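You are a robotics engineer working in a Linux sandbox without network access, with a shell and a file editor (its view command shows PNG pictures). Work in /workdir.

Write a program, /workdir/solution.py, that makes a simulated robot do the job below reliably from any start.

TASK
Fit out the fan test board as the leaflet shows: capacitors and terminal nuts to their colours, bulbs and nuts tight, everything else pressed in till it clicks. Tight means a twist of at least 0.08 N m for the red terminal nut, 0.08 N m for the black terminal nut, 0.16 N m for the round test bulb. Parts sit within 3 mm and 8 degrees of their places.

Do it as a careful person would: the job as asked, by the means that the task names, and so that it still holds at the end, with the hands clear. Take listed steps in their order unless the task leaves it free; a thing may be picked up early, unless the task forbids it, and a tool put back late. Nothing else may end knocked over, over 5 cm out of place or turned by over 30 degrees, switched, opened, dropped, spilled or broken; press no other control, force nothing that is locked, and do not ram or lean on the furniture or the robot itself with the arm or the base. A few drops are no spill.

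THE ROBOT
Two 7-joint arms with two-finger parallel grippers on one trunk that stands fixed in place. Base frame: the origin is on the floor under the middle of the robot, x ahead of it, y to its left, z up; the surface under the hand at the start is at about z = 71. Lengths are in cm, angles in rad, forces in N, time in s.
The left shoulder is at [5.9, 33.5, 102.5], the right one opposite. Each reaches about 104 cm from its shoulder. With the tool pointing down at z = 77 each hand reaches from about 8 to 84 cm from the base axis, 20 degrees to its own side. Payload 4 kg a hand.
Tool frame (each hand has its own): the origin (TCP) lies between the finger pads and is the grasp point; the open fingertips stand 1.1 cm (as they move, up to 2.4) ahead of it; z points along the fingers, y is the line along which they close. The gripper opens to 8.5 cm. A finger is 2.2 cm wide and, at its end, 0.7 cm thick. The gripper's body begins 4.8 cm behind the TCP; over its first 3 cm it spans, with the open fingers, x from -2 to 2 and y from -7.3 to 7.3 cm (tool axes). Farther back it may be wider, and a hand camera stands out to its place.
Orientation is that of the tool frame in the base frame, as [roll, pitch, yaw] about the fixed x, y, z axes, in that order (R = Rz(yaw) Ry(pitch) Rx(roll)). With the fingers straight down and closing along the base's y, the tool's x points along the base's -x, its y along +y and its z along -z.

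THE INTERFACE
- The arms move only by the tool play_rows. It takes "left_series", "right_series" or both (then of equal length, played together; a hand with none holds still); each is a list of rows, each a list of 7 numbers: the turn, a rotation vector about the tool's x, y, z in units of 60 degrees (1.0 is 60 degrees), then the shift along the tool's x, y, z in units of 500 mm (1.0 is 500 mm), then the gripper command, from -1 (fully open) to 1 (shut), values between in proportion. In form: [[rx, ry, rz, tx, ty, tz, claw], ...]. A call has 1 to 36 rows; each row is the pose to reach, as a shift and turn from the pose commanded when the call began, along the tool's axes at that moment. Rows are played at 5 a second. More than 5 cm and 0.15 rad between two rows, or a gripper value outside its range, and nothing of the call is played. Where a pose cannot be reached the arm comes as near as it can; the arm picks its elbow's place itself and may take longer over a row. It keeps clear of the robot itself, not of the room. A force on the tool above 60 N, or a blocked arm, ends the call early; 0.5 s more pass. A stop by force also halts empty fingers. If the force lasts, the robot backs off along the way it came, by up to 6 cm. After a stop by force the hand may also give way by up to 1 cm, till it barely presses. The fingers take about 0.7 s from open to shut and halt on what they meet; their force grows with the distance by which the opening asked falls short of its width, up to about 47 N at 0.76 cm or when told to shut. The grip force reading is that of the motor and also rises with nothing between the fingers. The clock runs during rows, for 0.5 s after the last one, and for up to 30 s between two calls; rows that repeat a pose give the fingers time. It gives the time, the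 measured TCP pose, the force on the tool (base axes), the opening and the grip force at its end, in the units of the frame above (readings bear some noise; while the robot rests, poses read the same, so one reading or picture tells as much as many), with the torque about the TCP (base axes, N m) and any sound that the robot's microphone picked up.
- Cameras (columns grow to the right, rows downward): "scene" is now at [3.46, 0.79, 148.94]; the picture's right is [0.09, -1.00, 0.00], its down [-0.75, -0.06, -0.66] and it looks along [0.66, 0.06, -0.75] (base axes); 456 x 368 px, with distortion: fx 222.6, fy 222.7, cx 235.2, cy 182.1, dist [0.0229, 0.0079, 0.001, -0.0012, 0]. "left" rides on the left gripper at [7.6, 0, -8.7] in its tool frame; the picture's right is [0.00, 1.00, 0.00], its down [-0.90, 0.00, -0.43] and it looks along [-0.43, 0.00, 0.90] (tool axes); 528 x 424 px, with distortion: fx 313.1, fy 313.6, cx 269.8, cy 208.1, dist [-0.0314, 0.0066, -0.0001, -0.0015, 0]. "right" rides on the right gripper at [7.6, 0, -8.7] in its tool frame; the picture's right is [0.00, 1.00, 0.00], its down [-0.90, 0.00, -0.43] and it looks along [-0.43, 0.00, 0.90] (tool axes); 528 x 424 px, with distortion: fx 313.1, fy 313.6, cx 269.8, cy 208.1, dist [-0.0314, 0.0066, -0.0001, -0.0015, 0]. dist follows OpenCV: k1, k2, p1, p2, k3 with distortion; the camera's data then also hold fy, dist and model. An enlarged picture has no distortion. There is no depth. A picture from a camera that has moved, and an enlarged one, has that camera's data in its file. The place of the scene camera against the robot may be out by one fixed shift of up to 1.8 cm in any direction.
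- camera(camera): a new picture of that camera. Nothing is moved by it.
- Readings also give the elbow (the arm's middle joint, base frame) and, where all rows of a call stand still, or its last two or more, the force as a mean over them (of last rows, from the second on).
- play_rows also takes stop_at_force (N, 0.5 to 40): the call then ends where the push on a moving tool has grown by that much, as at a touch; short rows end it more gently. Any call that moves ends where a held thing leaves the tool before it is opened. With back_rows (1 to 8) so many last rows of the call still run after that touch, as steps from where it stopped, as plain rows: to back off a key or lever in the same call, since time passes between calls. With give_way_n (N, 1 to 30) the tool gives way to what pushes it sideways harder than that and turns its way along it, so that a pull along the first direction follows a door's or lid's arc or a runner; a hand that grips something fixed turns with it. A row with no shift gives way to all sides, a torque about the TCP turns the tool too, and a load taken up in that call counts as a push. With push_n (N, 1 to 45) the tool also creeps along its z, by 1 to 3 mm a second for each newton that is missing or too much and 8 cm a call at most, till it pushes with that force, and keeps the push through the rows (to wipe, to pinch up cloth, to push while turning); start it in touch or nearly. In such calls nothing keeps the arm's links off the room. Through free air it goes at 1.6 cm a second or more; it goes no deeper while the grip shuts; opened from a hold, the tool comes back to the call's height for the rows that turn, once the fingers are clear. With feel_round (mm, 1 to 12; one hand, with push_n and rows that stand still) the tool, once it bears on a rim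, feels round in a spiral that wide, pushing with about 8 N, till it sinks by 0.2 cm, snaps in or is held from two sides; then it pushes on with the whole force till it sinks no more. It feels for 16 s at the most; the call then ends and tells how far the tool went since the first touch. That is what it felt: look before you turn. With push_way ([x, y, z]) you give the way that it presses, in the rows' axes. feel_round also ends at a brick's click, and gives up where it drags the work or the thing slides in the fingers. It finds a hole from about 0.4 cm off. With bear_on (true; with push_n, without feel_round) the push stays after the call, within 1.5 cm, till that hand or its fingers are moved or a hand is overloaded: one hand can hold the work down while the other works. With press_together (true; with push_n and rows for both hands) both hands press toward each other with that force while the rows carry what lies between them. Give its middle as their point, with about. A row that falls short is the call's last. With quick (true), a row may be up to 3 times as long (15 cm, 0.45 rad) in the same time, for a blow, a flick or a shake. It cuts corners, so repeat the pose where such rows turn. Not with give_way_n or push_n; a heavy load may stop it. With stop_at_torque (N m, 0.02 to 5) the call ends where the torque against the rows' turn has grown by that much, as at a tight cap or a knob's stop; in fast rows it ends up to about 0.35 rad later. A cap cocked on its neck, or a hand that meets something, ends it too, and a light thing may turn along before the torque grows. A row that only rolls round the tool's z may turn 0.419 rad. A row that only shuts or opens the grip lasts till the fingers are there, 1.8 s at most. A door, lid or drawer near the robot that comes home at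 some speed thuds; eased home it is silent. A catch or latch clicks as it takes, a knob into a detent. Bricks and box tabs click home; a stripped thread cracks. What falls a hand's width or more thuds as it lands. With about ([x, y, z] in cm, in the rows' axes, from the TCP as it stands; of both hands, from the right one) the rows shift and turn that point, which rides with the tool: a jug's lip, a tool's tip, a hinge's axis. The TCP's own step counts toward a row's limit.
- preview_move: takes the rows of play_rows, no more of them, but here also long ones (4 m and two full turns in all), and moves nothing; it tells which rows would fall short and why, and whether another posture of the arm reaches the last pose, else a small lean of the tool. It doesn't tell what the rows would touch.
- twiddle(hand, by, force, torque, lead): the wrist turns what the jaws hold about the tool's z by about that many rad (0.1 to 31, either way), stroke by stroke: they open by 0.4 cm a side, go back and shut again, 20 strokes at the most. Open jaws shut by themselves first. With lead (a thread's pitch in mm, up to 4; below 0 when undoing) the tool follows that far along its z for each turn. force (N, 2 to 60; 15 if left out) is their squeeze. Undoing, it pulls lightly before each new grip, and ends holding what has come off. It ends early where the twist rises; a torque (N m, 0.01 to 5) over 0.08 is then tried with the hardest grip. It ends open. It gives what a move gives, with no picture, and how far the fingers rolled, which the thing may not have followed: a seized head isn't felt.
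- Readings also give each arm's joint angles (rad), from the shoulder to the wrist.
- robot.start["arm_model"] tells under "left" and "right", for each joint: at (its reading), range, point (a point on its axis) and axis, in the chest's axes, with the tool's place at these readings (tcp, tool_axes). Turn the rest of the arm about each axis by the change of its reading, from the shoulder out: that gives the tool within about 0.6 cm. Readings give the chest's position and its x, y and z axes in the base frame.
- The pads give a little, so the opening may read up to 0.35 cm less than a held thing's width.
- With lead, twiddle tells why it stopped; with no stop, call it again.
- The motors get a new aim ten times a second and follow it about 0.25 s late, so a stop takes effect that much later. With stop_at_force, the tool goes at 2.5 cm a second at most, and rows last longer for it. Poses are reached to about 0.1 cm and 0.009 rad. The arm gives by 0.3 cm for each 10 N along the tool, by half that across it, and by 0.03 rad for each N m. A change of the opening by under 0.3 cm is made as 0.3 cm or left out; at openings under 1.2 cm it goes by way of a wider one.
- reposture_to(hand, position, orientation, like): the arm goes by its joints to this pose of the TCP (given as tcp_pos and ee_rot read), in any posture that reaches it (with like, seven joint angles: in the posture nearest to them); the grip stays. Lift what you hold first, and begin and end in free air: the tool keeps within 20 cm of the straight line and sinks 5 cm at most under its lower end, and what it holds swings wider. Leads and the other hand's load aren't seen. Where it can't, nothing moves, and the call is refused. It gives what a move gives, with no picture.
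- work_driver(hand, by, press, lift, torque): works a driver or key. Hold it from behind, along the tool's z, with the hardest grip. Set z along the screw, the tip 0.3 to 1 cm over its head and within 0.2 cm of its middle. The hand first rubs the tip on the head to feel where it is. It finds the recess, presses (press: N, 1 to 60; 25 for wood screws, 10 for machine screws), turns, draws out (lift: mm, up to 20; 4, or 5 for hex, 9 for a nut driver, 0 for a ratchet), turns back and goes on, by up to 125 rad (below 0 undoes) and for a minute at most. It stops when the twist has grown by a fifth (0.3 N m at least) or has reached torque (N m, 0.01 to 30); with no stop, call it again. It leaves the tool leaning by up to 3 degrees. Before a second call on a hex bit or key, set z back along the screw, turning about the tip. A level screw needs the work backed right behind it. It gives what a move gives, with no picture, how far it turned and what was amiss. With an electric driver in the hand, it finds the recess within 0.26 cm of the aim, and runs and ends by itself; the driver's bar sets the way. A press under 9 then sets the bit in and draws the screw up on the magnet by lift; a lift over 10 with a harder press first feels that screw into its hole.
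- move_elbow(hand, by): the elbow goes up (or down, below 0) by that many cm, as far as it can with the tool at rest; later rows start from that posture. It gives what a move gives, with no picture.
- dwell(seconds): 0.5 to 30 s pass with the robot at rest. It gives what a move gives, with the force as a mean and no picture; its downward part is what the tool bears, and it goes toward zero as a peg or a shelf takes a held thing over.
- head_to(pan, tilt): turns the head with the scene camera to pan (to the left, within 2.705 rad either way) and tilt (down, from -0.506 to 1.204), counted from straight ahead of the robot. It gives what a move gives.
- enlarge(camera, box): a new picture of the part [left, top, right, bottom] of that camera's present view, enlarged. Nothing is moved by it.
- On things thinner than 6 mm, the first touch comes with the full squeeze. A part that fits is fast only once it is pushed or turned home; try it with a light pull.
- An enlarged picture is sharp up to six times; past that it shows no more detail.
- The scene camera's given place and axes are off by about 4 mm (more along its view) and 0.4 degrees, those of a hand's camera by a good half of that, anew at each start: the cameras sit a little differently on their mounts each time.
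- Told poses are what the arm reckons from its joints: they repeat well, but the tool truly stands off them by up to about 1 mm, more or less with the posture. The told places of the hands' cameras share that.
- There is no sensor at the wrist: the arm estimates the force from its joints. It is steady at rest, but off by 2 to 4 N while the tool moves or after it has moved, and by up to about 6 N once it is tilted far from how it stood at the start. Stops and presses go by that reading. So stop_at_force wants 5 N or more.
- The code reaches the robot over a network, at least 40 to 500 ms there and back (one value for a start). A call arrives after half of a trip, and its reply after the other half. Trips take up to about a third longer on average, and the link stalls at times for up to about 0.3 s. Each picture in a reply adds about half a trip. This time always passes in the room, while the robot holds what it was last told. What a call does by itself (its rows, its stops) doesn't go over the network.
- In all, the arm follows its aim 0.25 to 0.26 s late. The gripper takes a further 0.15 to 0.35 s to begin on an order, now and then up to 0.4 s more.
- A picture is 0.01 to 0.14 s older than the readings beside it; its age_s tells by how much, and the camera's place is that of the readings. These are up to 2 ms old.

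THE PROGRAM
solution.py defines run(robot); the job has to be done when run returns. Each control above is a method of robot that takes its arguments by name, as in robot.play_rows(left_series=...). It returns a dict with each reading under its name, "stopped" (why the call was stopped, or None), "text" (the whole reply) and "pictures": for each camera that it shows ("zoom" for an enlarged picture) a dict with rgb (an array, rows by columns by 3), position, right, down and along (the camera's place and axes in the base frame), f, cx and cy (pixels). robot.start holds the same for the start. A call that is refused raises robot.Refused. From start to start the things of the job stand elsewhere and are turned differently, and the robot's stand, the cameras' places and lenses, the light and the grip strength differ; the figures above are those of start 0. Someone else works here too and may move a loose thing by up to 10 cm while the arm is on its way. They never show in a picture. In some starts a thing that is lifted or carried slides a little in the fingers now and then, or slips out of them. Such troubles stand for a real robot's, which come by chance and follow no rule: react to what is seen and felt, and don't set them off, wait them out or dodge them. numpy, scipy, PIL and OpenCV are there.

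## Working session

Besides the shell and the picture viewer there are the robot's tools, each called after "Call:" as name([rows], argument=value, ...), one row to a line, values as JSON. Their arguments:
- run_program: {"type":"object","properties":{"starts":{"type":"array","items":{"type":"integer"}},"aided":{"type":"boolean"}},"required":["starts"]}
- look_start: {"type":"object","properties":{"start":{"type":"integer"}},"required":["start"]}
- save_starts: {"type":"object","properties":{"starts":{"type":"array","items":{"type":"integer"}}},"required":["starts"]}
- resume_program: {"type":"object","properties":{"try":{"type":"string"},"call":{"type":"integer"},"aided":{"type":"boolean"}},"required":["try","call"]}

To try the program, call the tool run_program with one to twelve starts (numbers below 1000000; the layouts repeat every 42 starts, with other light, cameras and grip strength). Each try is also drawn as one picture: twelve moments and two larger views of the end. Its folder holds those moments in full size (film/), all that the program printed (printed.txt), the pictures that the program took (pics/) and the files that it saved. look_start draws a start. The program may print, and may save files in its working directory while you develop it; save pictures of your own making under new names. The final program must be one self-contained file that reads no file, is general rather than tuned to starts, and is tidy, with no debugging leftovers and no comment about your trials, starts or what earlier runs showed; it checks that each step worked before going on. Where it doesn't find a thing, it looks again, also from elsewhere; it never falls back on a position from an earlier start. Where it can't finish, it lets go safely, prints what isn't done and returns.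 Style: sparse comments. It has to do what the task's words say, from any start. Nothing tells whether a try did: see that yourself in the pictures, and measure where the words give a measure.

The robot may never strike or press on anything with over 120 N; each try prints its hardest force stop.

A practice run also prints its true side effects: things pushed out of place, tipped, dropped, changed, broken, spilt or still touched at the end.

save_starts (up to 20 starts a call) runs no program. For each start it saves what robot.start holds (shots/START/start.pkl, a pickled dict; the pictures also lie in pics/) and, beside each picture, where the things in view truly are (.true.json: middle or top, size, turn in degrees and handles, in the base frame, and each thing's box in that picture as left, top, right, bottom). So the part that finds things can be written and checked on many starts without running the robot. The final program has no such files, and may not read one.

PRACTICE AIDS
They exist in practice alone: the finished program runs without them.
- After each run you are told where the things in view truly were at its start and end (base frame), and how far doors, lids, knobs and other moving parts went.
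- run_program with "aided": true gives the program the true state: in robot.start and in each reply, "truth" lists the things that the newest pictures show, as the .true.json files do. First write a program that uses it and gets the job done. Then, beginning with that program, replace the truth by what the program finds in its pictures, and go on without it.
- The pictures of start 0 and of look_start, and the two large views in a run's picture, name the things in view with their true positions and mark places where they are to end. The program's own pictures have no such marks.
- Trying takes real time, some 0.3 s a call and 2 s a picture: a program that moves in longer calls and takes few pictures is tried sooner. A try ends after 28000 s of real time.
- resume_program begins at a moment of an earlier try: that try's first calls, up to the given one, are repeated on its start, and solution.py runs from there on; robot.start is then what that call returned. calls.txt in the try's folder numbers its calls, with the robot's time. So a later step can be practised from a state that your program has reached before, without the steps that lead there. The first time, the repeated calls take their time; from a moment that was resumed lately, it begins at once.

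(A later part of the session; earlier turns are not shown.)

Call:
run_program(starts=[0,2,8,11,14,19,9], aided=true)

```text
start 0: the program ran to its end; ended at 965 s after 428 calls; force stops 0; side effects: none; picture: runs/015_start0/film.png
truly, at the start (base frame, cm): fan test board middle [60.5, -1.0, 74.7], turned -90.0 degrees; white rocker module middle [56.9, -20.5, 72.9], turned 101.0 degrees; white rocker module middle [56.2, -28.4, 73.3], turned -90.0 degrees; white rocker module middle [54.4, -33.0, 72.9], turned 37.0 degrees; white rocker module middle [69.1, -45.0, 72.6], turned -49.0 degrees; cream regulator module middle [50.0, -25.8, 73.7], turned -30.0 degrees; black regulator knob middle [43.7, -17.8, 72.3], turned -19.0 degrees; red neon lens middle [41.9, -38.0, 72.6], turned -53.0 degrees; white test capacitor middle [76.2, -34.0, 72.2], turned -2.0 degrees; yellow test capacitor middle [69.1, -23.0, 72.6], turned -26.0 degrees; blue test capacitor middle [74.8, -25.1, 72.2], turned -158.0 degrees; green test capacitor middle [78.7, -32.9, 72.2], turned 176.0 degrees; porcelain fuse carrier middle [44.9, 14.5, 72.0], turned -101.0 degrees; porcelain fuse carrier middle [54.7, 29.5, 73.7], turned -90.0 degrees; porcelain fuse carrier middle [54.7, 21.5, 73.7], turned -90.0 degrees; black shorting link middle [49.9, 38.7, 72.5], turned 153.0 degrees
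truly, at the end (base frame, cm): fan test board middle [60.5, -1.0, 74.7], turned -90.0 degrees; white rocker module middle [62.6, -28.6, 72.9], turned 102.0 degrees; white rocker module middle [60.5, -1.4, 76.0], turned 90.0 degrees; white rocker module middle [59.4, 20.3, 72.9], turned 72.0 degrees; white rocker module middle [53.8, -3.5, 77.2], turned 120.0 degrees; cream regulator module middle [50.0, -25.8, 73.7], turned -30.0 degrees; black regulator knob middle [43.7, -17.8, 72.3], turned -18.0 degrees; red neon lens middle [41.9, -38.0, 72.7], turned -53.0 degrees; white test capacitor middle [76.2, -34.0, 72.2], turned -2.0 degrees; yellow test capacitor middle [69.1, -23.0, 72.6], turned -26.0 degrees; blue test capacitor middle [74.8, -25.1, 72.2], turned -158.0 degrees; green test capacitor middle [78.7, -32.9, 72.2], turned 176.0 degrees; porcelain fuse carrier middle [44.9, 14.5, 72.0], turned -101.0 degrees; porcelain fuse carrier middle [54.7, 29.5, 73.7], turned -90.0 degrees; porcelain fuse carrier middle [54.7, 21.7, 73.7], turned -86.0 degrees; black shorting link middle [49.9, 38.7, 72.5], turned 156.0 degrees
Not done: rocker at (0.0, -4.7) on the board
Not done: rocker at (0.0, -9.0) on the board
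Not done: rocker at (0.0, -13.3) on the board
Not done: regulator at (0.0, 11.2) on the board
Not done: knob at (0.0, 11.2) on the board
Not done: lens at (0.0, 5.0) on the board
Not done: white capacitor at (7.2, -0.4) on the board
Not done: yellow capacitor at (7.2, -4.7) on the board
Not done: blue capacitor at (7.2, -9.0) on the board
Not done: green capacitor at (7.2, -13.3) on the board
Not done: fuse at (-7.2, 4.6) on the board
Not done: fuse at (-7.2, 8.8) on the board
Not done: fuse at (-7.2, 13.0) on the board
Not done: link at (-7.2, -0.4) on the board
Not done: link at (-7.2, -4.7) on the board
Not done: red nut at (-7.2, -9.0) on the board
Not done: black nut at (-7.2, -13.3) on the board
Not done: bulb at (7.2, 5.5) on the board
Not done: bulb at (7.2, 12.2) on the board

start 2: the program ran to its end; ended at 275 s after 115 calls; force stops 0; side effects: none; picture: runs/015_start2/film.png
truly, at the start (base frame, cm): fan test board middle [55.5, 9.0, 74.7], turned -90.0 degrees; white rocker module middle [51.2, -12.2, 73.3], turned -90.0 degrees; white rocker module middle [51.2, -18.4, 73.3], turned -90.0 degrees; white rocker module middle [51.4, -29.1, 72.9], turned -67.0 degrees; white rocker module middle [35.2, -19.5, 72.8], turned -180.0 degrees; cream regulator module middle [37.1, -4.3, 72.9], turned 154.0 degrees; black regulator knob middle [40.7, -18.7, 72.7], turned -146.0 degrees; red neon lens middle [38.6, -28.0, 72.6], turned -87.0 degrees; white test capacitor middle [61.0, -10.7, 73.0], turned -62.0 degrees; yellow test capacitor middle [69.2, -14.8, 72.2], turned -18.0 degrees; blue test capacitor middle [65.4, -30.7, 72.2], turned 68.0 degrees; green test capacitor middle [59.7, -23.3, 73.0], turned 17.0 degrees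; porcelain fuse carrier middle [41.9, 47.3, 72.9], turned -65.0 degrees; porcelain fuse carrier middle [49.2, 39.7, 73.7], turned -89.0 degrees; porcelain fuse carrier middle [49.4, 31.7, 73.7], turned -89.0 degrees; black shorting link middle [40.6, 24.3, 71.7], turned 125.0 degrees
truly, at the end (base frame, cm): fan test board middle [55.5, 9.0, 74.7], turned -90.0 degrees; white rocker module middle [51.2, -12.2, 73.3], turned -90.0 degrees; white rocker module middle [51.2, -18.4, 73.3], turned -90.0 degrees; white rocker module middle [51.4, -29.1, 72.9], turned -66.0 degrees; white rocker module middle [35.1, -19.5, 72.8], turned -180.0 degrees; cream regulator module middle [55.5, 20.2, 76.3], turned -90.0 degrees; black regulator knob middle [55.5, 20.2, 78.0], turned -70.0 degrees; red neon lens middle [55.5, 14.0, 75.9], turned -109.0 degrees; white test capacitor middle [61.0, -10.7, 73.0], turned -62.0 degrees; yellow test capacitor middle [69.2, -14.8, 72.2], turned -18.0 degrees; blue test capacitor middle [65.4, -30.7, 72.2], turned 68.0 degrees; green test capacitor middle [59.7, -23.3, 73.0], turned 17.0 degrees; porcelain fuse carrier middle [41.9, 47.3, 72.9], turned -65.0 degrees; porcelain fuse carrier middle [49.2, 39.7, 73.7], turned -89.0 degrees; porcelain fuse carrier middle [49.4, 31.7, 73.7], turned -89.0 degrees; black shorting link middle [40.6, 24.3, 71.7], turned 125.0 degrees
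Not done: rocker at (0.0, -0.4) on the board
Not done: rocker at (0.0, -4.7) on the board
Not done: rocker at (0.0, -9.0) on the board
Not done: rocker at (0.0, -13.3) on the board
Not done: white capacitor at (7.2, -0.4) on the board
Not done: yellow capacitor at (7.2, -4.7) on the board
Not done: blue capacitor at (7.2, -9.0) on the board
Not done: green capacitor at (7.2, -13.3) on the board
Not done: fuse at (-7.2, 4.6) on the board
Not done: fuse at (-7.2, 8.8) on the board
Not done: fuse at (-7.2, 13.0) on the board
Not done: link at (-7.2, -0.4) on the board
Not done: link at (-7.2, -4.7) on the board
Not done: red nut at (-7.2, -9.0) on the board
Not done: black nut at (-7.2, -13.3) on the board
Not done: bulb at (7.2, 5.5) on the board
Not done: bulb at (7.2, 12.2) on the board

start 8: the program ran to its end; ended at 363 s after 179 calls; force stops 0; side effects: none; picture: runs/015_start8/film.png
truly, at the start (base frame, cm): fan test board middle [55.5, -6.0, 74.7], turned -90.0 degrees; white rocker module middle [55.8, -41.1, 72.9], turned -102.0 degrees; white rocker module middle [48.9, -36.8, 72.9], turned -48.0 degrees; white rocker module middle [46.2, -42.5, 72.9], turned 3.0 degrees; white rocker module middle [54.3, -47.8, 72.9], turned -122.0 degrees; cream regulator module middle [37.9, -32.0, 73.7], turned -40.0 degrees; black regulator knob middle [39.0, -44.6, 72.7], turned -58.0 degrees; red neon lens middle [57.1, -28.7, 72.6], turned -85.0 degrees; white test capacitor middle [65.4, -29.1, 72.2], turned 119.0 degrees; yellow test capacitor middle [70.0, -29.6, 72.2], turned -53.0 degrees; blue test capacitor middle [60.4, -35.0, 73.0], turned 95.0 degrees; green test capacitor middle [68.3, -36.8, 72.2], turned -158.0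 degrees; porcelain fuse carrier middle [51.5, 33.0, 73.7], turned -92.0 degrees; porcelain fuse carrier middle [51.2, 25.0, 73.7], turned -92.0 degrees; porcelain fuse carrier middle [50.9, 17.1, 73.7], turned -92.0 degrees; black shorting link middle [40.0, 32.9, 72.5], turned -147.0 degrees
truly, at the end (base frame, cm): fan test board middle [55.5, -6.0, 74.7], turned -90.0 degrees; white rocker module middle [55.8, -41.1, 72.9], turned -102.0 degrees; white rocker module middle [48.9, -36.8, 72.9], turned -48.0 degrees; white rocker module middle [46.2, -42.5, 72.9], turned 3.0 degrees; white rocker module middle [54.3, -47.8, 72.9], turned -122.0 degrees; cream regulator module middle [37.9, -32.0, 73.7], turned -40.0 degrees; black regulator knob middle [39.0, -44.6, 72.7], turned -58.0 degrees; red neon lens middle [57.1, -28.7, 72.7], turned -85.0 degrees; white test capacitor middle [62.7, -6.4, 77.9], turned -149.0 degrees; yellow test capacitor middle [62.6, -10.6, 78.3], turned -47.0 degrees; blue test capacitor middle [62.7, -15.1, 77.9], turned 147.0 degrees; green test capacitor middle [48.8, -8.3, 76.8], turned 28.0 degrees; porcelain fuse carrier middle [51.5, 33.0, 73.7], turned -92.0 degrees; porcelain fuse carrier middle [51.2, 25.0, 73.7], turned -92.0 degrees; porcelain fuse carrier middle [50.9, 17.1, 73.7], turned -92.0 degrees; black shorting link middle [40.0, 32.9, 72.5], turned -147.0 degrees
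Not done: rocker at (0.0, -0.4) on the board
Not done: rocker at (0.0, -4.7) on the board
Not done: rocker at (0.0, -9.0) on the board
Not done: rocker at (0.0, -13.3) on the board
Not done: regulator at (0.0, 11.2) on the board
Not done: knob at (0.0, 11.2) on the board
Not done: lens at (0.0, 5.0) on the board
Not done: yellow capacitor at (7.2, -4.7) on the board
Not done: green capacitor at (7.2, -13.3) on the board
Not done: fuse at (-7.2, 4.6) on the board
Not done: fuse at (-7.2, 8.8) on the board
Not done: fuse at (-7.2, 13.0) on the board
Not done: link at (-7.2, -0.4) on the board
Not done: link at (-7.2, -4.7) on the board
Not done: red nut at (-7.2, -9.0) on the board
Not done: black nut at (-7.2, -13.3) on the board
Not done: bulb at (7.2, 5.5) on the board
Not done: bulb at (7.2, 12.2) on the board

start 11: the program ran to its end; ended at 319 s after 127 calls; force stops 0; side effects: none; picture: runs/015_start11/film.png
truly, at the start (base frame, cm): fan test board middle [55.5, -1.0, 74.7], turned -90.0 degrees; white rocker module middle [36.6, -34.0, 72.9], turned 150.0 degrees; white rocker module middle [49.9, -30.7, 72.9], turned 9.0 degrees; white rocker module middle [43.8, -35.4, 72.9], turned -78.0 degrees; white rocker module middle [40.0, -43.5, 72.9], turned -94.0 degrees; cream regulator module middle [40.6, -23.8, 73.7], turned 81.0 degrees; black regulator knob middle [49.9, -36.3, 72.7], turned 100.0 degrees; red neon lens middle [54.6, -30.7, 72.6], turned 47.0 degrees; white test capacitor middle [61.8, -35.2, 73.0], turned 30.0 degrees; yellow test capacitor middle [59.2, -22.2, 74.1], turned -90.0 degrees; blue test capacitor middle [70.8, -29.6, 72.2], turned -48.0 degrees; green test capacitor middle [69.8, -33.9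, 72.2], turned -53.0 degrees; porcelain fuse carrier middle [44.0, 36.7, 72.8], turned 91.0 degrees; porcelain fuse carrier middle [50.6, 30.4, 73.7], turned -88.0 degrees; porcelain fuse carrier middle [50.9, 22.4, 73.7], turned -88.0 degrees; black shorting link middle [38.0, 12.2, 71.7], turned 68.0 degrees
truly, at the end (base frame, cm): fan test board middle [55.5, -1.0, 74.7], turned -90.0 degrees; white rocker module middle [36.6, -34.0, 72.9], turned 150.0 degrees; white rocker module middle [49.9, -30.7, 72.9], turned 9.0 degrees; white rocker module middle [43.8, -35.4, 72.9], turned -78.0 degrees; white rocker module middle [40.0, -43.5, 72.9], turned -94.0 degrees; cream regulator module middle [40.6, -23.8, 73.7], turned 81.0 degrees; black regulator knob middle [49.9, -36.3, 72.7], turned 100.0 degrees; red neon lens middle [54.6, -30.7, 72.6], turned 47.0 degrees; white test capacitor middle [61.8, -35.2, 73.0], turned 30.0 degrees; yellow test capacitor middle [59.2, -22.2, 74.1], turned -90.0 degrees; blue test capacitor middle [70.8, -29.6, 72.2], turned -48.0 degrees; green test capacitor middle [69.8, -33.9, 72.2], turned -53.0 degrees; porcelain fuse carrier middle [48.3, 12.0, 77.7], turned -90.0 degrees; porcelain fuse carrier middle [48.3, 7.8, 77.7], turned 90.0 degrees; porcelain fuse carrier middle [48.3, 3.6, 77.7], turned 90.0 degrees; black shorting link middle [38.0, 12.2, 71.7], turned 68.0 degrees
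Not done: rocker at (0.0, -0.4) on the board
Not done: rocker at (0.0, -4.7) on the board
Not done: rocker at (0.0, -9.0) on the board
Not done: rocker at (0.0, -13.3) on the board
Not done: regulator at (0.0, 11.2) on the board
Not done: knob at (0.0, 11.2) on the board
Not done: lens at (0.0, 5.0) on the board
Not done: white capacitor at (7.2, -0.4) on the board
Not done: yellow capacitor at (7.2, -4.7) on the board
Not done: blue capacitor at (7.2, -9.0) on the board
Not done: green capacitor at (7.2, -13.3) on the board
Not done: link at (-7.2, -0.4) on the board
Not done: link at (-7.2, -4.7) on the board
Not done: red nut at (-7.2, -9.0) on the board
Not done: black nut at (-7.2, -13.3) on the board
Not done: bulb at (7.2, 5.5) on the board
Not done: bulb at (7.2, 12.2) on the board

start 14: the program ran to its end; ended at 246 s after 109 calls; force stops 0; side effects: none; picture: runs/015_start14/film.png
truly, at the start (base frame, cm): fan test board middle [60.5, -1.0, 74.7], turned -90.0 degrees; white rocker module middle [57.4, -34.5, 72.9], turned 92.0 degrees; white rocker module middle [43.8, -31.4, 72.9], turned 163.0 degrees; white rocker module middle [61.0, -28.1, 72.9], turned 82.0 degrees; white rocker module middle [45.6, -42.8, 72.9], turned -120.0 degrees; cream regulator module middle [47.7, -25.4, 73.7], turned -2.0 degrees; black regulator knob middle [50.1, -33.0, 72.7], turned 161.0 degrees; red neon lens middle [55.3, -21.6, 72.6], turned 177.0 degrees; white test capacitor middle [67.3, -29.5, 73.0], turned -36.0 degrees; yellow test capacitor middle [70.5, -34.9, 72.2], turned -47.0 degrees; blue test capacitor middle [63.3, -23.5, 73.0], turned 163.0 degrees; green test capacitor middle [70.5, -21.6, 72.2], turned -38.0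 degrees; porcelain fuse carrier middle [54.7, 37.5, 73.7], turned -90.0 degrees; porcelain fuse carrier middle [52.3, 32.1, 73.0], turned 45.0 degrees; porcelain fuse carrier middle [43.6, 16.1, 72.6], turned -90.0 degrees; black shorting link middle [46.2, 39.0, 73.6], turned -90.0 degrees
truly, at the end (base frame, cm): fan test board middle [60.5, -1.0, 74.7], turned -90.0 degrees; white rocker module middle [57.4, -34.5, 72.9], turned 92.0 degrees; white rocker module middle [43.8, -31.4, 72.9], turned 163.0 degrees; white rocker module middle [61.0, -28.1, 72.9], turned 82.0 degrees; white rocker module middle [45.6, -42.8, 72.9], turned -120.0 degrees; cream regulator module middle [47.7, -25.4, 73.7], turned -2.0 degrees; black regulator knob middle [50.1, -33.0, 72.7], turned 161.0 degrees; red neon lens middle [55.3, -21.6, 72.6], turned 177.0 degrees; white test capacitor middle [67.3, -29.5, 73.0], turned -36.0 degrees; yellow test capacitor middle [70.5, -34.9, 72.2], turned -47.0 degrees; blue test capacitor middle [63.3, -23.5, 73.0], turned 163.0 degrees; green test capacitor middle [70.5, -21.6, 72.2], turned -38.0 degrees; porcelain fuse carrier middle [54.7, 37.5, 73.7], turned -90.0 degrees; porcelain fuse carrier middle [52.3, 32.1, 73.0], turned 45.0 degrees; porcelain fuse carrier middle [43.6, 16.1, 72.6], turned -90.0 degrees; black shorting link middle [53.3, -1.4, 76.4], turned 90.0 degrees
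Not done: rocker at (0.0, -0.4) on the board
Not done: rocker at (0.0, -4.7) on the board
Not done: rocker at (0.0, -9.0) on the board
Not done: rocker at (0.0, -13.3) on the board
Not done: regulator at (0.0, 11.2) on the board
Not done: knob at (0.0, 11.2) on the board
Not done: lens at (0.0, 5.0) on the board
Not done: white capacitor at (7.2, -0.4) on the board
Not done: yellow capacitor at (7.2, -4.7) on the board
Not done: blue capacitor at (7.2, -9.0) on the board
Not done: green capacitor at (7.2, -13.3) on the board
Not done: fuse at (-7.2, 4.6) on the board
Not done: fuse at (-7.2, 8.8) on the board
Not done: fuse at (-7.2, 13.0) on the board
Not done: link at (-7.2, -0.4) on the board
Not done: link at (-7.2, -4.7) on the board
Not done: red nut at (-7.2, -9.0) on the board
Not done: black nut at (-7.2, -13.3) on the board
Not done: bulb at (7.2, 5.5) on the board
Not done: bulb at (7.2, 12.2) on the board

start 19: the program ran to its end; ended at 213 s after 101 calls; force stops 0; side effects: none; picture: runs/015_start19/film.png
truly, at the start (base frame, cm): fan test board middle [60.5, 4.0, 74.7], turned -90.0 degrees; white rocker module middle [57.4, -18.9, 72.9], turned -124.0 degrees; white rocker module middle [56.2, -23.4, 73.3], turned -90.0 degrees; white rocker module middle [52.0, -29.6, 72.9], turned 161.0 degrees; white rocker module middle [58.0, -37.8, 72.9], turned 93.0 degrees; cream regulator module middle [47.0, -20.4, 73.7], turned 13.0 degrees; black regulator knob middle [43.8, -10.9, 71.9], turned 106.0 degrees; red neon lens middle [42.9, -29.1, 72.6], turned -149.0 degrees; white test capacitor middle [62.6, -17.4, 73.0], turned -164.0 degrees; yellow test capacitor middle [69.9, -25.4, 72.2], turned 104.0 degrees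; blue test capacitor middle [73.6, -16.1, 72.2], turned 140.0 degrees; green test capacitor middle [73.8, -35.4, 72.2], turned -85.0 degrees; porcelain fuse carrier middle [44.0, 27.3, 72.8], turned -152.0 degrees; porcelain fuse carrier middle [43.2, 33.8, 72.8], turned -76.0 degrees; porcelain fuse carrier middle [50.3, 35.0, 72.9], turned 122.0 degrees; black shorting link middle [46.2, 44.0, 73.6], turned -90.0 degrees
truly, at the end (base frame, cm): fan test board middle [60.4, 4.1, 74.7], turned -91.0 degrees; white rocker module middle [57.4, -18.9, 72.9], turned -124.0 degrees; white rocker module middle [56.2, -23.4, 73.3], turned -90.0 degrees; white rocker module middle [52.0, -29.6, 72.9], turned 161.0 degrees; white rocker module middle [58.0, -37.8, 72.9], turned 93.0 degrees; cream regulator module middle [47.0, -20.4, 73.7], turned 13.0 degrees; black regulator knob middle [43.8, -10.9, 71.9], turned 106.0 degrees; red neon lens middle [42.9, -29.1, 72.6], turned -149.0 degrees; white test capacitor middle [62.6, -17.4, 73.0], turned -164.0 degrees; yellow test capacitor middle [69.9, -25.4, 72.2], turned 104.0 degrees; blue test capacitor middle [73.6, -16.1, 72.2], turned 140.0 degrees; green test capacitor middle [73.8, -35.4, 72.2], turned -85.0 degrees; porcelain fuse carrier middle [44.0, 27.3, 72.8], turned -152.0 degrees; porcelain fuse carrier middle [43.2, 33.8, 72.8], turned -76.0 degrees; porcelain fuse carrier middle [50.3, 35.0, 72.9], turned 122.0 degrees; black shorting link middle [46.2, 44.0, 73.6], turned -90.0 degrees
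Not done: rocker at (0.0, -0.4) on the board
Not done: rocker at (0.0, -4.7) on the board
Not done: rocker at (0.0, -9.0) on the board
Not done: rocker at (0.0, -13.3) on the board
Not done: regulator at (0.0, 11.2) on the board
Not done: knob at (0.0, 11.2) on the board
Not done: lens at (0.0, 5.0) on the board
Not done: white capacitor at (7.2, -0.4) on the board
Not done: yellow capacitor at (7.2, -4.7) on the board
Not done: blue capacitor at (7.2, -9.0) on the board
Not done: green capacitor at (7.2, -13.3) on the board
Not done: fuse at (-7.2, 4.6) on the board
Not done: fuse at (-7.2, 8.8) on the board
Not done: fuse at (-7.2, 13.0) on the board
Not done: link at (-7.2, -0.4) on the board
Not done: link at (-7.2, -4.7) on the board
Not done: red nut at (-7.2, -9.0) on the board
Not done: black nut at (-7.2, -13.3) on the board
Not done: bulb at (7.2, 5.5) on the board
Not done: bulb at (7.2, 12.2) on the board

start 9: the program ran to its end; ended at 181 s after 85 calls; force stops 0; side effects: none; picture: runs/015_start9/film.png
truly, at the start (base frame, cm): fan test board middle [65.5, -1.0, 74.7], turned -90.0 degrees; white rocker module middle [47.9, -10.5, 72.1], turned -115.0 degrees; white rocker module middle [61.3, -32.7, 72.9], turned -72.0 degrees; white rocker module middle [46.5, -17.2, 72.6], turned 90.0 degrees; white rocker module middle [51.2, -44.9, 72.7], turned -90.0 degrees; cream regulator module middle [49.8, -24.8, 73.7], turned -57.0 degrees; black regulator knob middle [57.7, -27.8, 72.7], turned -133.0 degrees; red neon lens middle [60.3, -39.5, 72.6], turned -77.0 degrees; white test capacitor middle [75.7, -32.3, 72.2], turned -179.0 degrees; yellow test capacitor middle [69.4, -29.7, 73.0], turned 101.0 degrees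; blue test capacitor middle [68.6, -25.2, 73.0], turned -160.0 degrees; green test capacitor middle [76.9, -26.8, 72.2], turned -44.0 degrees; porcelain fuse carrier middle [59.7, 37.5, 73.7], turned -90.0 degrees; porcelain fuse carrier middle [59.7, 29.5, 73.7], turned -90.0 degrees; porcelain fuse carrier middle [51.7, 21.6, 72.8], turned 133.0 degrees; black shorting link middle [46.3, 32.7, 72.5], turned 170.0 degrees
truly, at the end (base frame, cm): fan test board middle [65.5, -0.9, 74.7], turned -90.0 degrees; white rocker module middle [47.9, -10.5, 72.1], turned -115.0 degrees; white rocker module middle [61.3, -32.7, 72.9], turned -72.0 degrees; white rocker module middle [46.5, -17.2, 72.6], turned 90.0 degrees; white rocker module middle [51.2, -44.9, 72.7], turned -90.0 degrees; cream regulator module middle [49.8, -24.8, 73.7], turned -57.0 degrees; black regulator knob middle [57.7, -27.8, 72.7], turned -133.0 degrees; red neon lens middle [60.3, -39.5, 72.6], turned -77.0 degrees; white test capacitor middle [75.7, -32.3, 72.2], turned -179.0 degrees; yellow test capacitor middle [69.4, -29.7, 73.0], turned 101.0 degrees; blue test capacitor middle [68.6, -25.2, 73.0], turned -160.0 degrees; green test capacitor middle [76.9, -26.8, 72.2], turned -44.0 degrees; porcelain fuse carrier middle [59.7, 37.5, 73.7], turned -90.0 degrees; porcelain fuse carrier middle [59.7, 29.5, 73.7], turned -90.0 degrees; porcelain fuse carrier middle [51.7, 21.6, 72.8], turned 133.0 degrees; black shorting link middle [46.3, 32.7, 72.5], turned 170.0 degrees
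Not done: rocker at (0.0, -0.4) on the board
Not done: rocker at (0.0, -4.7) on the board
Not done: rocker at (0.0, -9.0) on the board
Not done: rocker at (0.0, -13.3) on the board
Not done: regulator at (0.0, 11.2) on the board
Not done: knob at (0.0, 11.2) on the board
Not done: lens at (0.0, 5.0) on the board
Not done: white capacitor at (7.2, -0.4) on the board
Not done: yellow capacitor at (7.2, -4.7) on the board
Not done: blue capacitor at (7.2, -9.0) on the board
Not done: green capacitor at (7.2, -13.3) on the board
Not done: fuse at (-7.2, 4.6) on the board
Not done: fuse at (-7.2, 8.8) on the board
Not done: fuse at (-7.2, 13.0) on the board
Not done: link at (-7.2, -0.4) on the board
Not done: link at (-7.2, -4.7) on the board
Not done: red nut at (-7.2, -9.0) on the board
Not done: black nut at (-7.2, -13.3) on the board
Not done: bulb at (7.2, 5.5) on the board
Not done: bulb at (7.2, 12.2) on the board
```

```bash
cd /workdir; echo "def print(*a, **k):
    import builtins
    if 'file' in k: builtins.print(*a, **k)
    else: note(*a)" >> dev/z_debug.py; grep -v "Not done" runs/015_start2/log.txt | cut -c1-200; grep -v "mat " runs/015_start8/log.txt | cut -c1-200
```

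```text
    0.0 board 0.17 [56.42  8.54 75.51]
   45.5 calib right [-0.11  0.04  0.11] [ 0.   -0.06  0.15] [1.   0.99 1.01] [55.47  8.91 75.62] [ 0.  0. -0.] 0.46
   45.5 mat 0.64 [('rocker', array([ 51.4, -29.1,  73. ]), np.float64(0.66)), ('rocker', array([ 35.1, -19.5,  72.8]), np.float64(0.63)), ('rocker', array([ 51.1, -18.4,  73.5]), np.float64(0.45)), ('
  103.5 calib left [0.01 0.14 0.03] [-0.05 -0.37 -0.1 ] [0.99 0.99 1.01] [55.42  9.1  75.62] [-0.   0.  -0.1] 0.61
  103.5 mat 0.4 [('fuse', array([49.3, 31.8, 73.8]), np.float64(0.6)), ('fuse', array([49.2, 39.8, 73.7]), np.float64(0.54)), ('fuse', array([41.8, 47.5, 72.8]), np.float64(0.45)), ('link', array([36.
  103.5 ===== 4 regulator at (0.0, 11.2) on the board cpu 34 real 154
  103.5  > pick left 0.8 insert w 4.4 (array([37.2, -4.3, 74.6]), 'tilt', 4) 0.5
  128.0   recognise regulator [np.float64(0.66)] [0.11 0.07]
  139.1   recognise regulator [np.float64(0.68)] [0.16 0.01]
  139.1   in hand 0.68 [0.11 0.1  0.05] [ 0.46 -0.48 -0.17]
  139.1  > insert left 0.7 insert w 4.4 (array([55.3, 20.4, 78.2]), 'tilt', 1) 0.5
  144.4   recognise regulator [np.float64(0.67)] [0.01 0.  ]
  144.4   in hand 0.67 [-0.   -0.    0.01] [ 0.23  0.05 -0.07]
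  144.4   board 0.56 [ 0.05 -0.   -0.01] [-0.   0.  -0.1]
  147.4   recognise regulator [np.float64(0.69)] [0.01 0.01]
  147.4   in hand 0.69 [-0.   -0.01  0.01] [0.28 0.01 0.09]
  147.4   board 0.33 [-0.01 -0.02 -0.  ] [-0.   0.  -0.1]
  150.1   aim [ 0.08 -0.1  -0.02] 0.44
  153.3   TOUCH regulator -0.51 of 1.1 [ 0.1  -0.18]
  155.8     ! left play_rows  {'heard': 'snap'}
  155.8   PUSHED regulator [ 0.09 -0.14 -0.26] True
  162.0 ===== 5 knob at (0.0, 11.2) on the board cpu 35 real 207
  162.0  > pick left 0.7 insert w 2.54 (array([ 40.7, -18.7,  74.5]), 'tilt', 2) 0.5
  166.6   recognise knob [np.float64(0.62), np.float64(0.28)] [0.11 0.01]
  176.8   recognise knob [np.float64(0.61), np.float64(0.29)] [0.18 0.02]
  176.8   in hand 0.61 [0.15 0.09 0.04] [ 0.02 -0.97  0.  ]
  176.8  > insert left 0.6 insert w 2.54 (array([55.3, 20.2, 79.8]), 'tilt', 1) 0.5
  181.6   recognise knob [np.float64(0.65), np.float64(0.41)] [0.01 0.  ]
  181.6   in hand 0.65 [ 0.    0.01 -0.  ] [-0.1   0.09 -0.  ]
  181.6   board 0.7 [-0.    0.08 -0.02] [-0.   0.  -0.1]
  184.7   recognise knob [np.float64(0.67), np.float64(0.41)] [0.01 0.  ]
  184.7   in hand 0.67 [ 0.   -0.   -0.01] [-0.04  0.   -0.  ]
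  184.7   board 0.54 [ 0.   -0.03 -0.  ] [-0.  0. -0.]
  187.4   aim [ 0.1  -0.06  0.03] 0.35
  191.4   TOUCH knob -0.89 of 1.1 [ 0.14 -0.06]
  193.9     ! left play_rows  {'heard': 'snap'}
  193.9   PUSHED knob [ 0.21 -0.06 -0.  ] True
  200.1 ===== 6 lens at (0.0, 5.0) on the board cpu 36 real 250
  200.1  > pick right 6.1 hand w 1.2 (array([ 37.3, -28.1,  74.5]), 'tilt', 12) 0.5
  208.1   recognise lens [np.float64(0.43)] [0.03 0.04]
  218.7   recognise lens [np.float64(0.45)] [0.04 0.03]
  218.7   in hand 0.45 [ 0.    0.   -0.03] [-0.02 -1.75 -0.09]
  218.7  > hand over left 4.6 hand w 1.7  0.5
  223.7   recognise lens [np.float64(0.49)] [0.04 0.01]
  223.7   in hand 0.49 [ 0.02  0.   -0.03] [-0.03  0.36 -0.14]
  233.5   taker sees 0.48 [ 0.02 -0.05 -0.  ]
  249.0   recognise lens [np.float64(0.39)] [0.11 0.03]
  249.0   recognise lens [np.float64(0.36)] [0.11 0.02]
  249.0   in hand 0.43 [ 0.05  0.09 -0.03] [-0.09 -2.   -0.  ]
  249.0  > insert left 1.7 insert w 1.7 (array([55.3, 14.1, 78.4]), 'tilt', 2) 0.5
  253.3   recognise lens [np.float64(0.45)] [0.02 0.01]
  253.3   in hand 0.45 [ 0.01  0.02 -0.01] [-0.09 -0.79 -0.  ]
  253.3   board 0.65 [-0.01 -0.02 -0.01] [-0.  0. -0.]
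  256.5   recognise lens [np.float64(0.42)] [0.01 0.01]
  256.5   in hand 0.42 [-0.    0.    0.01] [-0.11  0.5  -0.  ]
  256.5   board 0.51 [-0.    0.03  0.  ] [-0.   0.  -0.2]
  259.2   aim [ 0.17 -0.13 -0.04] 0.43
  262.5   TOUCH lens -0.83 of 1.0 [ 0.18 -0.04]
  265.0     ! left play_rows  {'heard': 'snap'}
  265.0   PUSHED lens [ 0.19 -0.09  0.05] True
  275.1 END cpu 37 real 321
    0.0 board 0.28 [56.45 -6.76 75.53]
   34.9 calib right [-0.12 -0.02 -0.25] [-0.06  0.35 -0.08] [1.02 0.99 0.99] [55.48 -5.95 75.4 ] [ 0.  -0.   0.1] 0.44
   81.4 calib left [ 0.08 -0.04  0.3 ] [-0.04  0.06  0.05] [0.98 1.   1.02] [55.48 -5.84 75.71] [-0.  0.  0.] 0.6
   81.4 ===== 7 white capacitor at (7.2, -0.4) on the board cpu 35 real 142
   81.4  > pick right 4.3 hand w 2.4 (array([ 64.6, -29.4,  74. ]), 'tilt', 13) 0.5
  107.2   recognise white capacitor [np.float64(0.63), np.float64(0.22)] [0.19 0.02]
  114.8   recognise white capacitor [np.float64(0.58), np.float64(0.12)] [0.09 0.  ]
  114.8   in hand 0.58 [-0.04  0.07  0.04] [ 0.01 -0.03  0.03]
  114.8  > hand over left 3.6 hand w 2.4  0.5
  119.2   recognise white capacitor [np.float64(0.69), np.float64(0.17)] [0.02 0.  ]
  119.2   in hand 0.69 [-0.01  0.    0.02] [-0.02  0.05 -0.08]
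  127.9   taker sees 0.59 [-0.18 -0.   -0.13]
  140.9   recognise white capacitor [np.float64(0.68), np.float64(0.07)] [0.38 0.03]
  140.9   in hand 0.68 [ 0.33  0.18 -0.04] [-0.04  1.66 -0.01]
  140.9  > insert left 0.8 insert w 2.4 (array([62.2, -6.3, 80.5]), 'tilt', 13) 0.5
  146.7   recognise white capacitor [np.float64(0.58), np.float64(0.05)] [0.07 0.  ]
  146.7   in hand 0.58 [ 0.04  0.01 -0.06] [-0.02 -0.18 -0.01]
  146.7   board 0.63 [ 0.07 -0.02  0.  ] [-0.  0.  0.]
  149.1   recognise white capacitor [np.float64(0.56), np.float64(0.05)] [0.02 0.  ]
  149.1   in hand 0.56 [ 0.01  0.   -0.01] [-0.04 -0.03 -0.01]
  149.1   board 0.65 [-0.   -0.02 -0.01] [-0.   0.1 -0.1]
  150.4   aim [ 0.1  -0.34 -0.01] 0.29
  153.8   TOUCH white capacitor -0.76 of 1.4 [ 0.   -0.28]
  155.9     ! left play_rows  {'heard': 'snap'}
  155.9   PUSHED white capacitor [ 0.09 -0.32  0.02] True
  160.9 ===== 8 yellow capacitor at (7.2, -4.7) on the board cpu 36 real 215
  160.9  > pick right 5.1 hand w 2.4 (array([ 69.3, -30.1,  73.9]), 'tilt', 12) 0.5
  170.1   recognise yellow capacitor [np.float64(0.75), np.float64(0.3)] [0.29 0.03]
  177.5   recognise yellow capacitor [np.float64(0.62), np.float64(0.14)] [0.09 0.01]
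  177.5   in hand 0.62 [-0.05  0.07 -0.01] [ 0.07 -0.29  0.27]
  177.5  > hand over left 3.4 hand w 2.4  0.5
  182.0   recognise yellow capacitor [np.float64(0.61), np.float64(0.16)] [0. 0.]
  182.0   in hand 0.61 [ 0. -0.  0.] [0.01 0.08 0.05]
  189.6   taker sees 0.68 [-0.16  0.03 -0.1 ]
  193.6 SETBACK the left hand missed the yellow capacitor
  193.6  > hand over left 3.4 hand w 2.4  0.5
  199.8   recognise yellow capacitor [np.float64(0.64), np.float64(0.18)] [0.01 0.  ]
  199.8   in hand 0.64 [-0.   -0.01  0.  ] [-0.01 -0.07 -0.05]
  207.5   taker sees 0.67 [-0.21  0.06 -0.13]
  220.5   recognise yellow capacitor [np.float64(0.65), np.float64(0.05)] [0.21 0.11]
  220.5   in hand 0.65 [-0.11  0.17  0.06] [-0.16 -6.32 -0.06]
  220.5  > insert left 1.0 insert w 2.4 (array([ 62.6, -10.1,  80.7]), 'tilt', 21) 0.5
  224.0   recognise yellow capacitor [np.float64(0.58), np.float64(0.02)] [0.03 0.  ]
  224.0   in hand 0.58 [ 0.02  0.02 -0.02] [-0.23  0.05 -0.09]
  224.0   board 0.38 [-0.02  0.06  0.02] [-0.  0.  0.]
  225.6   recognise yellow capacitor [np.float64(0.59), np.float64(0.02)] [0.03 0.  ]
  225.6   in hand 0.59 [ 0.01  0.   -0.02] [-0.15 -0.04 -0.06]
  225.6   board 0.52 [ 0.   -0.02  0.  ] [-0.  0. -0.]
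  226.9   aim [-0.13 -0.22 -0.03] 0.45
  229.8   TOUCH yellow capacitor -0.27 of 1.4 [-0.11 -0.17]
  230.9   recognise yellow capacitor [np.float64(0.59), np.float64(0.02)] [0.01 0.  ]
  230.9   in hand 0.59 [ 0.01  0.   -0.01] [-0.07 -0.01 -0.03]
  230.9   board 0.46 [0.01 0.03 0.  ] [-0.  0.  0.]
  232.3   aim [-0.22 -0.3  -0.07] 0.53
  235.2   TOUCH yellow capacitor -0.27 of 1.4 [-0.11 -0.2 ]
  243.3     ! left play_rows stopped in row 5 (left hand): it sank and bears again, or is held from two sides; the commanded pose is now th {'the left tool went since the first touch': [-0.35, 0.57, -
  245.2   FELT -0.83 [-0.48  0.33]
  247.4   PUSHED yellow capacitor [-0.41  0.16  0.09] False
  251.8 SETBACK no finger reaches the yellow capacitor
  251.8 SETBACK no finger reaches the yellow capacitor
  251.8 SETBACK no finger reaches the yellow capacitor
  251.8 ===== 9 blue capacitor at (7.2, -9.0) on the board cpu 39 real 315
  251.8  > pick right 3.6 hand w 2.4 (array([ 58.6, -35. ,  74.5]), 'tilt', 15) 0.5
  260.5   recognise blue capacitor [np.float64(0.58), np.float64(0.62)] [0.14 0.02]
  268.1   recognise blue capacitor [np.float64(0.42), np.float64(0.47)] [0.09 0.03]
  268.1   in hand 0.42 [0.04 0.06 0.04] [-0.04 -1.55  0.13]
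  268.1  > hand over left 3.1 hand w 2.4  0.5
  272.6   recognise blue capacitor [np.float64(0.49), np.float64(0.6)] [0.02 0.  ]
  272.6   in hand 0.6 [-0.1   0.   -0.02] [ -0.53 177.97  -0.18]
  272.6  > hand over left 5.5 hand2 w 2.4  0.5
  276.2   recognise blue capacitor [np.float64(0.59), np.float64(0.47)] [0.01 0.01]
  276.2   in hand 0.59 [-0.01 -0.    0.01] [-0.02 -0.34  0.06]
  286.4   taker sees 0.13 [-0.18 -0.05 -0.09]
  299.2   recognise blue capacitor [np.float64(0.23), np.float64(0.53)] [0.3  0.01]
  299.2   in hand 0.53 [ 0.14  0.18 -0.02] [156.96  -0.04 -86.68]
  299.2  > insert left 1.6 insert w 2.4 (array([ 62.6, -14.4,  80.1]), 'tilt', 28) 0.5
  304.2   recognise blue capacitor [np.float64(0.52), np.float64(0.21)] [0.03 0.01]
  304.2   in hand 0.52 [-0.01  0.02  0.02] [-0.27  0.14  0.14]
  304.2   board 0.43 [ 0.09  0.12 -0.02] [-0.   0.   0.1]
  307.5 SETBACK the blue capacitor does not go in
  307.5  > insert left 1.6 insert w 2.4 (array([ 62.7, -14.2,  80.1]), 'tilt', 28) 0.5
  309.1   recognise blue capacitor [np.float64(0.56), np.float64(0.23)] [0.01 0.  ]
  309.1   in hand 0.56 [ 0.   -0.01 -0.01] [-0.1  -0.13  0.05]
  309.1   board 0.45 [-0.02 -0.01 -0.01] [-0.   0.   0.1]
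  310.9   recognise blue capacitor [np.float64(0.48), np.float64(0.15)] [0.03 0.  ]
  310.9   in hand 0.48 [ 0.01  0.   -0.02] [-0.09 -0.14  0.05]
  310.9   board 0.45 [ 0.03 -0.02 -0.  ] [-0.   0.   0.1]
  312.1   aim [ 0.19 -0.21  0.06] 0.27
  316.0   TOUCH blue capacitor -0.75 of 1.4 [ 0.14 -0.33]
  318.1     ! left play_rows  {'heard': 'snap'}
  318.1   PUSHED blue capacitor [ 0.15 -0.37  0.06] True
  323.0 ===== 10 green capacitor at (7.2, -13.3) on the board cpu 41 real 397
  323.0  > pick right 7.7 hand w 4.6 (array([ 68.4, -36.7,  73.7]), 'tilt', 4) 0.5
  335.1   recognise green capacitor [np.float64(0.67), np.float64(0.68)] [0.24 0.02]
  343.6   recognise green capacitor [np.float64(0.55), np.float64(0.58)] [0.1  0.01]
  343.6   in hand 0.55 [-0.07  0.06  0.04] [ 0.44 -0.02 -0.51]
  343.6  > insert right inf insert w 4.6 (array([ 60.9, -18.9,  77.9]), 'tilt', 90) 0.5
  343.6 SETBACK there is no way on with the green capacitor
  343.6  > insert right inf insert w 4.6 (array([ 60.9, -18.9,  77.9]), 'tilt', 90) 0.5
  343.6 SETBACK there is no way on with the green capacitor
  343.6  > insert right inf insert w 4.6 (array([ 60.9, -18.9,  77.9]), 'tilt', 90) 0.5
  343.6 SETBACK there is no way on with the green capacitor
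  343.6  > insert right inf insert w 4.6 (array([ 60.9, -18.9,  77.9]), 'tilt', 90) 0.5
  343.6 SETBACK there is no way on with the green capacitor
  348.9   recognise green capacitor [np.float64(0.58), np.float64(0.58)] [0.04 0.01]
  348.9   in hand 0.58 [-0.01  0.04  0.01] [ 0.46  0.02 -0.57]
  362.8 END cpu 45 real 434
```

```bash
cd /workdir && awk '$1>140 && $1<162' runs/015_start8/mycalls.txt | cut -c1-260;  awk '$1>185 && $1<197' runs/015_start8/mycalls.txt | cut -c1-260; awk '$1>300 && $1<320' runs/015_start8/mycalls.txt | cut -c1-260; tail -30 runs/015_start8/calls.txt | cut -c1-200 | head -5
```

```text
  140.9 play_rows {'right_series': 19} p [35.93, -47.99, 102.02] F [0.6, 0.8, 1.1] M [-0.18, 0.05, 0.08] w 3.24 0.1 q [-0.859, 0.117, -0.433, 1.834, 0.051, 1.196, 0.408]  
  146.7 play_rows {'left_series': 21} p [61.87, -6.58, 84.35] F [1.2, 0.6, -2.1] M [-0.08, -0.02, 0.01] w 2.39 42.9 q [0.911, 1.054, 0.56, 0.885, -0.297, 1.187, -1.052]  
  149.1 play_rows {'left_series': 4, 'stop_at_force': 8} p [62.24, -6.74, 82.72] F [1.6, 0.1, -1.3] M [-0.09, 0.33, 0.0] w 2.39 42.7 q [0.908, 1.089, 0.56, 0.864, -0.298, 1.182, -1.07]  
  150.4 play_rows {'left_series': 3} p [62.28, -6.71, 82.09] F [1.3, -0.9, -2.7] M [0.05, 0.03, 0.0] w 2.39 42.9 q [0.913, 1.093, 0.562, 0.885, -0.297, 1.154, -1.072]  
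  153.8 play_rows {'left_series': 16, 'stop_at_force': 8} p [62.18, -6.65, 81.09] F [3.3, -1.7, 0.1] M [-0.1, 0.28, -0.17] w 2.39 42.6 q [0.915, 1.089, 0.552, 0.925, -0.3, 1.105, -1.056] stopped in row 14 (left hand): the force on the tool changed by as much a
  155.9 play_rows {'left_series': 8, 'push_n': 26, 'push_way': [-0.23, -0.01, 0.97]} p [62.23, -6.67, 80.47] F [-4.2, 2.3, 25.4] M [0.04, 0.46, 0.03] w 2.39 43.4 q [0.913, 1.105, 0.548, 0.913, -0.298, 1.107, -1.059]  {'heard': 'snap'}
  157.9 play_rows {'left_series': 7, 'push_n': 3, 'push_way': [-0.24, -0.01, 0.97]} p [62.23, -6.66, 80.48] F [4.0, -3.1, 2.8] M [-0.21, 0.15, 0.02] w 2.39 42.5 q [0.913, 1.101, 0.546, 0.918, -0.297, 1.103, -1.058]  
  159.4 play_rows {'left_series': 1} p [62.23, -6.65, 80.46] F [1.9, -0.1, -0.8] M [-0.17, 0.01, -0.06] w 3.11 0.2 q [0.913, 1.101, 0.546, 0.918, -0.297, 1.103, -1.058]  
  160.9 play_rows {'left_series': 4} p [62.2, -6.45, 82.46] F [1.6, 1.5, -0.8] M [-0.18, 0.16, 0.02] w 3.11 0.1 q [0.906, 1.08, 0.548, 0.894, -0.291, 1.154, -1.061]  
  185.9 play_rows {'left_series': 16} p [46.35, 27.88, 90.72] F [1.6, 1.6, 1.0] M [0.11, 0.14, -0.14] w 3.11 0.1 q [-0.525, 0.621, -0.18, 1.854, -0.71, 1.121, 2.389]  
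  189.6 play_rows {'left_series': 4, 'stop_at_force': 10} p [46.37, 22.24, 85.07] F [1.8, 2.1, 1.8] M [-0.09, 0.29, -0.21] w 3.11 0.2 q [-0.426, 0.724, -0.22, 1.941, -0.82, 0.915, 2.457]  
  191.7 play_rows {'left_series': 7, 'stop_at_force': 8} p [46.08, 19.9, 83.06] F [1.4, 1.1, 2.7] M [0.3, 0.13, -0.23] w 3.11 0.0 q [-0.4, 0.768, -0.257, 1.972, -0.871, 0.824, 2.505]  
  193.6 play_rows {'left_series': 7} p [46.4, 27.53, 89.93] F [2.5, 0.6, 1.9] M [0.33, 0.1, -0.28] w 3.11 0.1 q [-0.517, 0.639, -0.185, 1.854, -0.707, 1.103, 2.388]  
  304.2 play_rows {'left_series': 17} p [62.52, -14.47, 83.73] F [0.9, -0.2, 0.9] M [0.11, 0.12, -0.18] w 2.36 43.0 q [0.768, 1.114, 0.668, 0.922, -1.129, 1.213, -1.632]  
  306.3 play_rows {'left_series': 3, 'stop_at_force': 8} p [62.84, -14.63, 82.48] F [1.9, 1.0, 0.6] M [-0.14, 0.17, -0.09] w 2.36 43.0 q [0.756, 1.141, 0.66, 0.895, -1.133, 1.211, -1.637]  
  307.5 play_rows {'left_series': 3} p [62.77, -14.57, 84.45] F [3.4, -0.5, -0.5] M [0.26, 0.28, -0.31] w 2.36 42.7 q [0.756, 1.115, 0.663, 0.883, -1.114, 1.237, -1.662]  
  309.1 play_rows {'left_series': 4} p [62.66, -14.24, 84.0] F [1.9, 1.4, -1.4] M [-0.24, -0.02, -0.25] w 2.36 42.7 q [0.752, 1.108, 0.648, 0.918, -1.117, 1.215, -1.634]  
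  310.9 play_rows {'left_series': 4, 'stop_at_force': 8} p [62.85, -14.48, 82.34] F [2.9, -0.4, 1.2] M [0.19, 0.32, -0.24] w 2.36 42.9 q [0.75, 1.136, 0.641, 0.904, -1.119, 1.197, -1.634]  
  312.1 play_rows {'left_series': 2} p [62.87, -14.52, 81.81] F [3.0, 0.4, 1.0] M [0.09, 0.36, -0.11] w 2.36 42.4 q [0.75, 1.143, 0.637, 0.908, -1.122, 1.19, -1.627]  
  316.0 play_rows {'left_series': 17, 'stop_at_force': 8} p [62.82, -14.64, 80.75] F [2.3, -2.2, 0.5] M [0.0, 0.07, -0.07] w 2.36 42.8 q [0.752, 1.162, 0.651, 0.909, -1.155, 1.19, -1.607] stopped in row 17 (left hand): the force on the tool changed by as much 
  318.1 play_rows {'left_series': 8, 'push_n': 26, 'push_way': [0.47, 0.02, 0.88]} p [62.82, -14.59, 80.15] F [-3.6, 3.7, 23.2] M [0.09, 0.19, -0.29] w 2.36 43.1 q [0.745, 1.168, 0.635, 0.922, -1.164, 1.173, -1.583]  {'heard': 'snap'}
150 307.5 s play_rows
151 309.1 s play_rows
152 309.2 s enlarge
153 309.3 s enlarge
154 310.9 s play_rows
```

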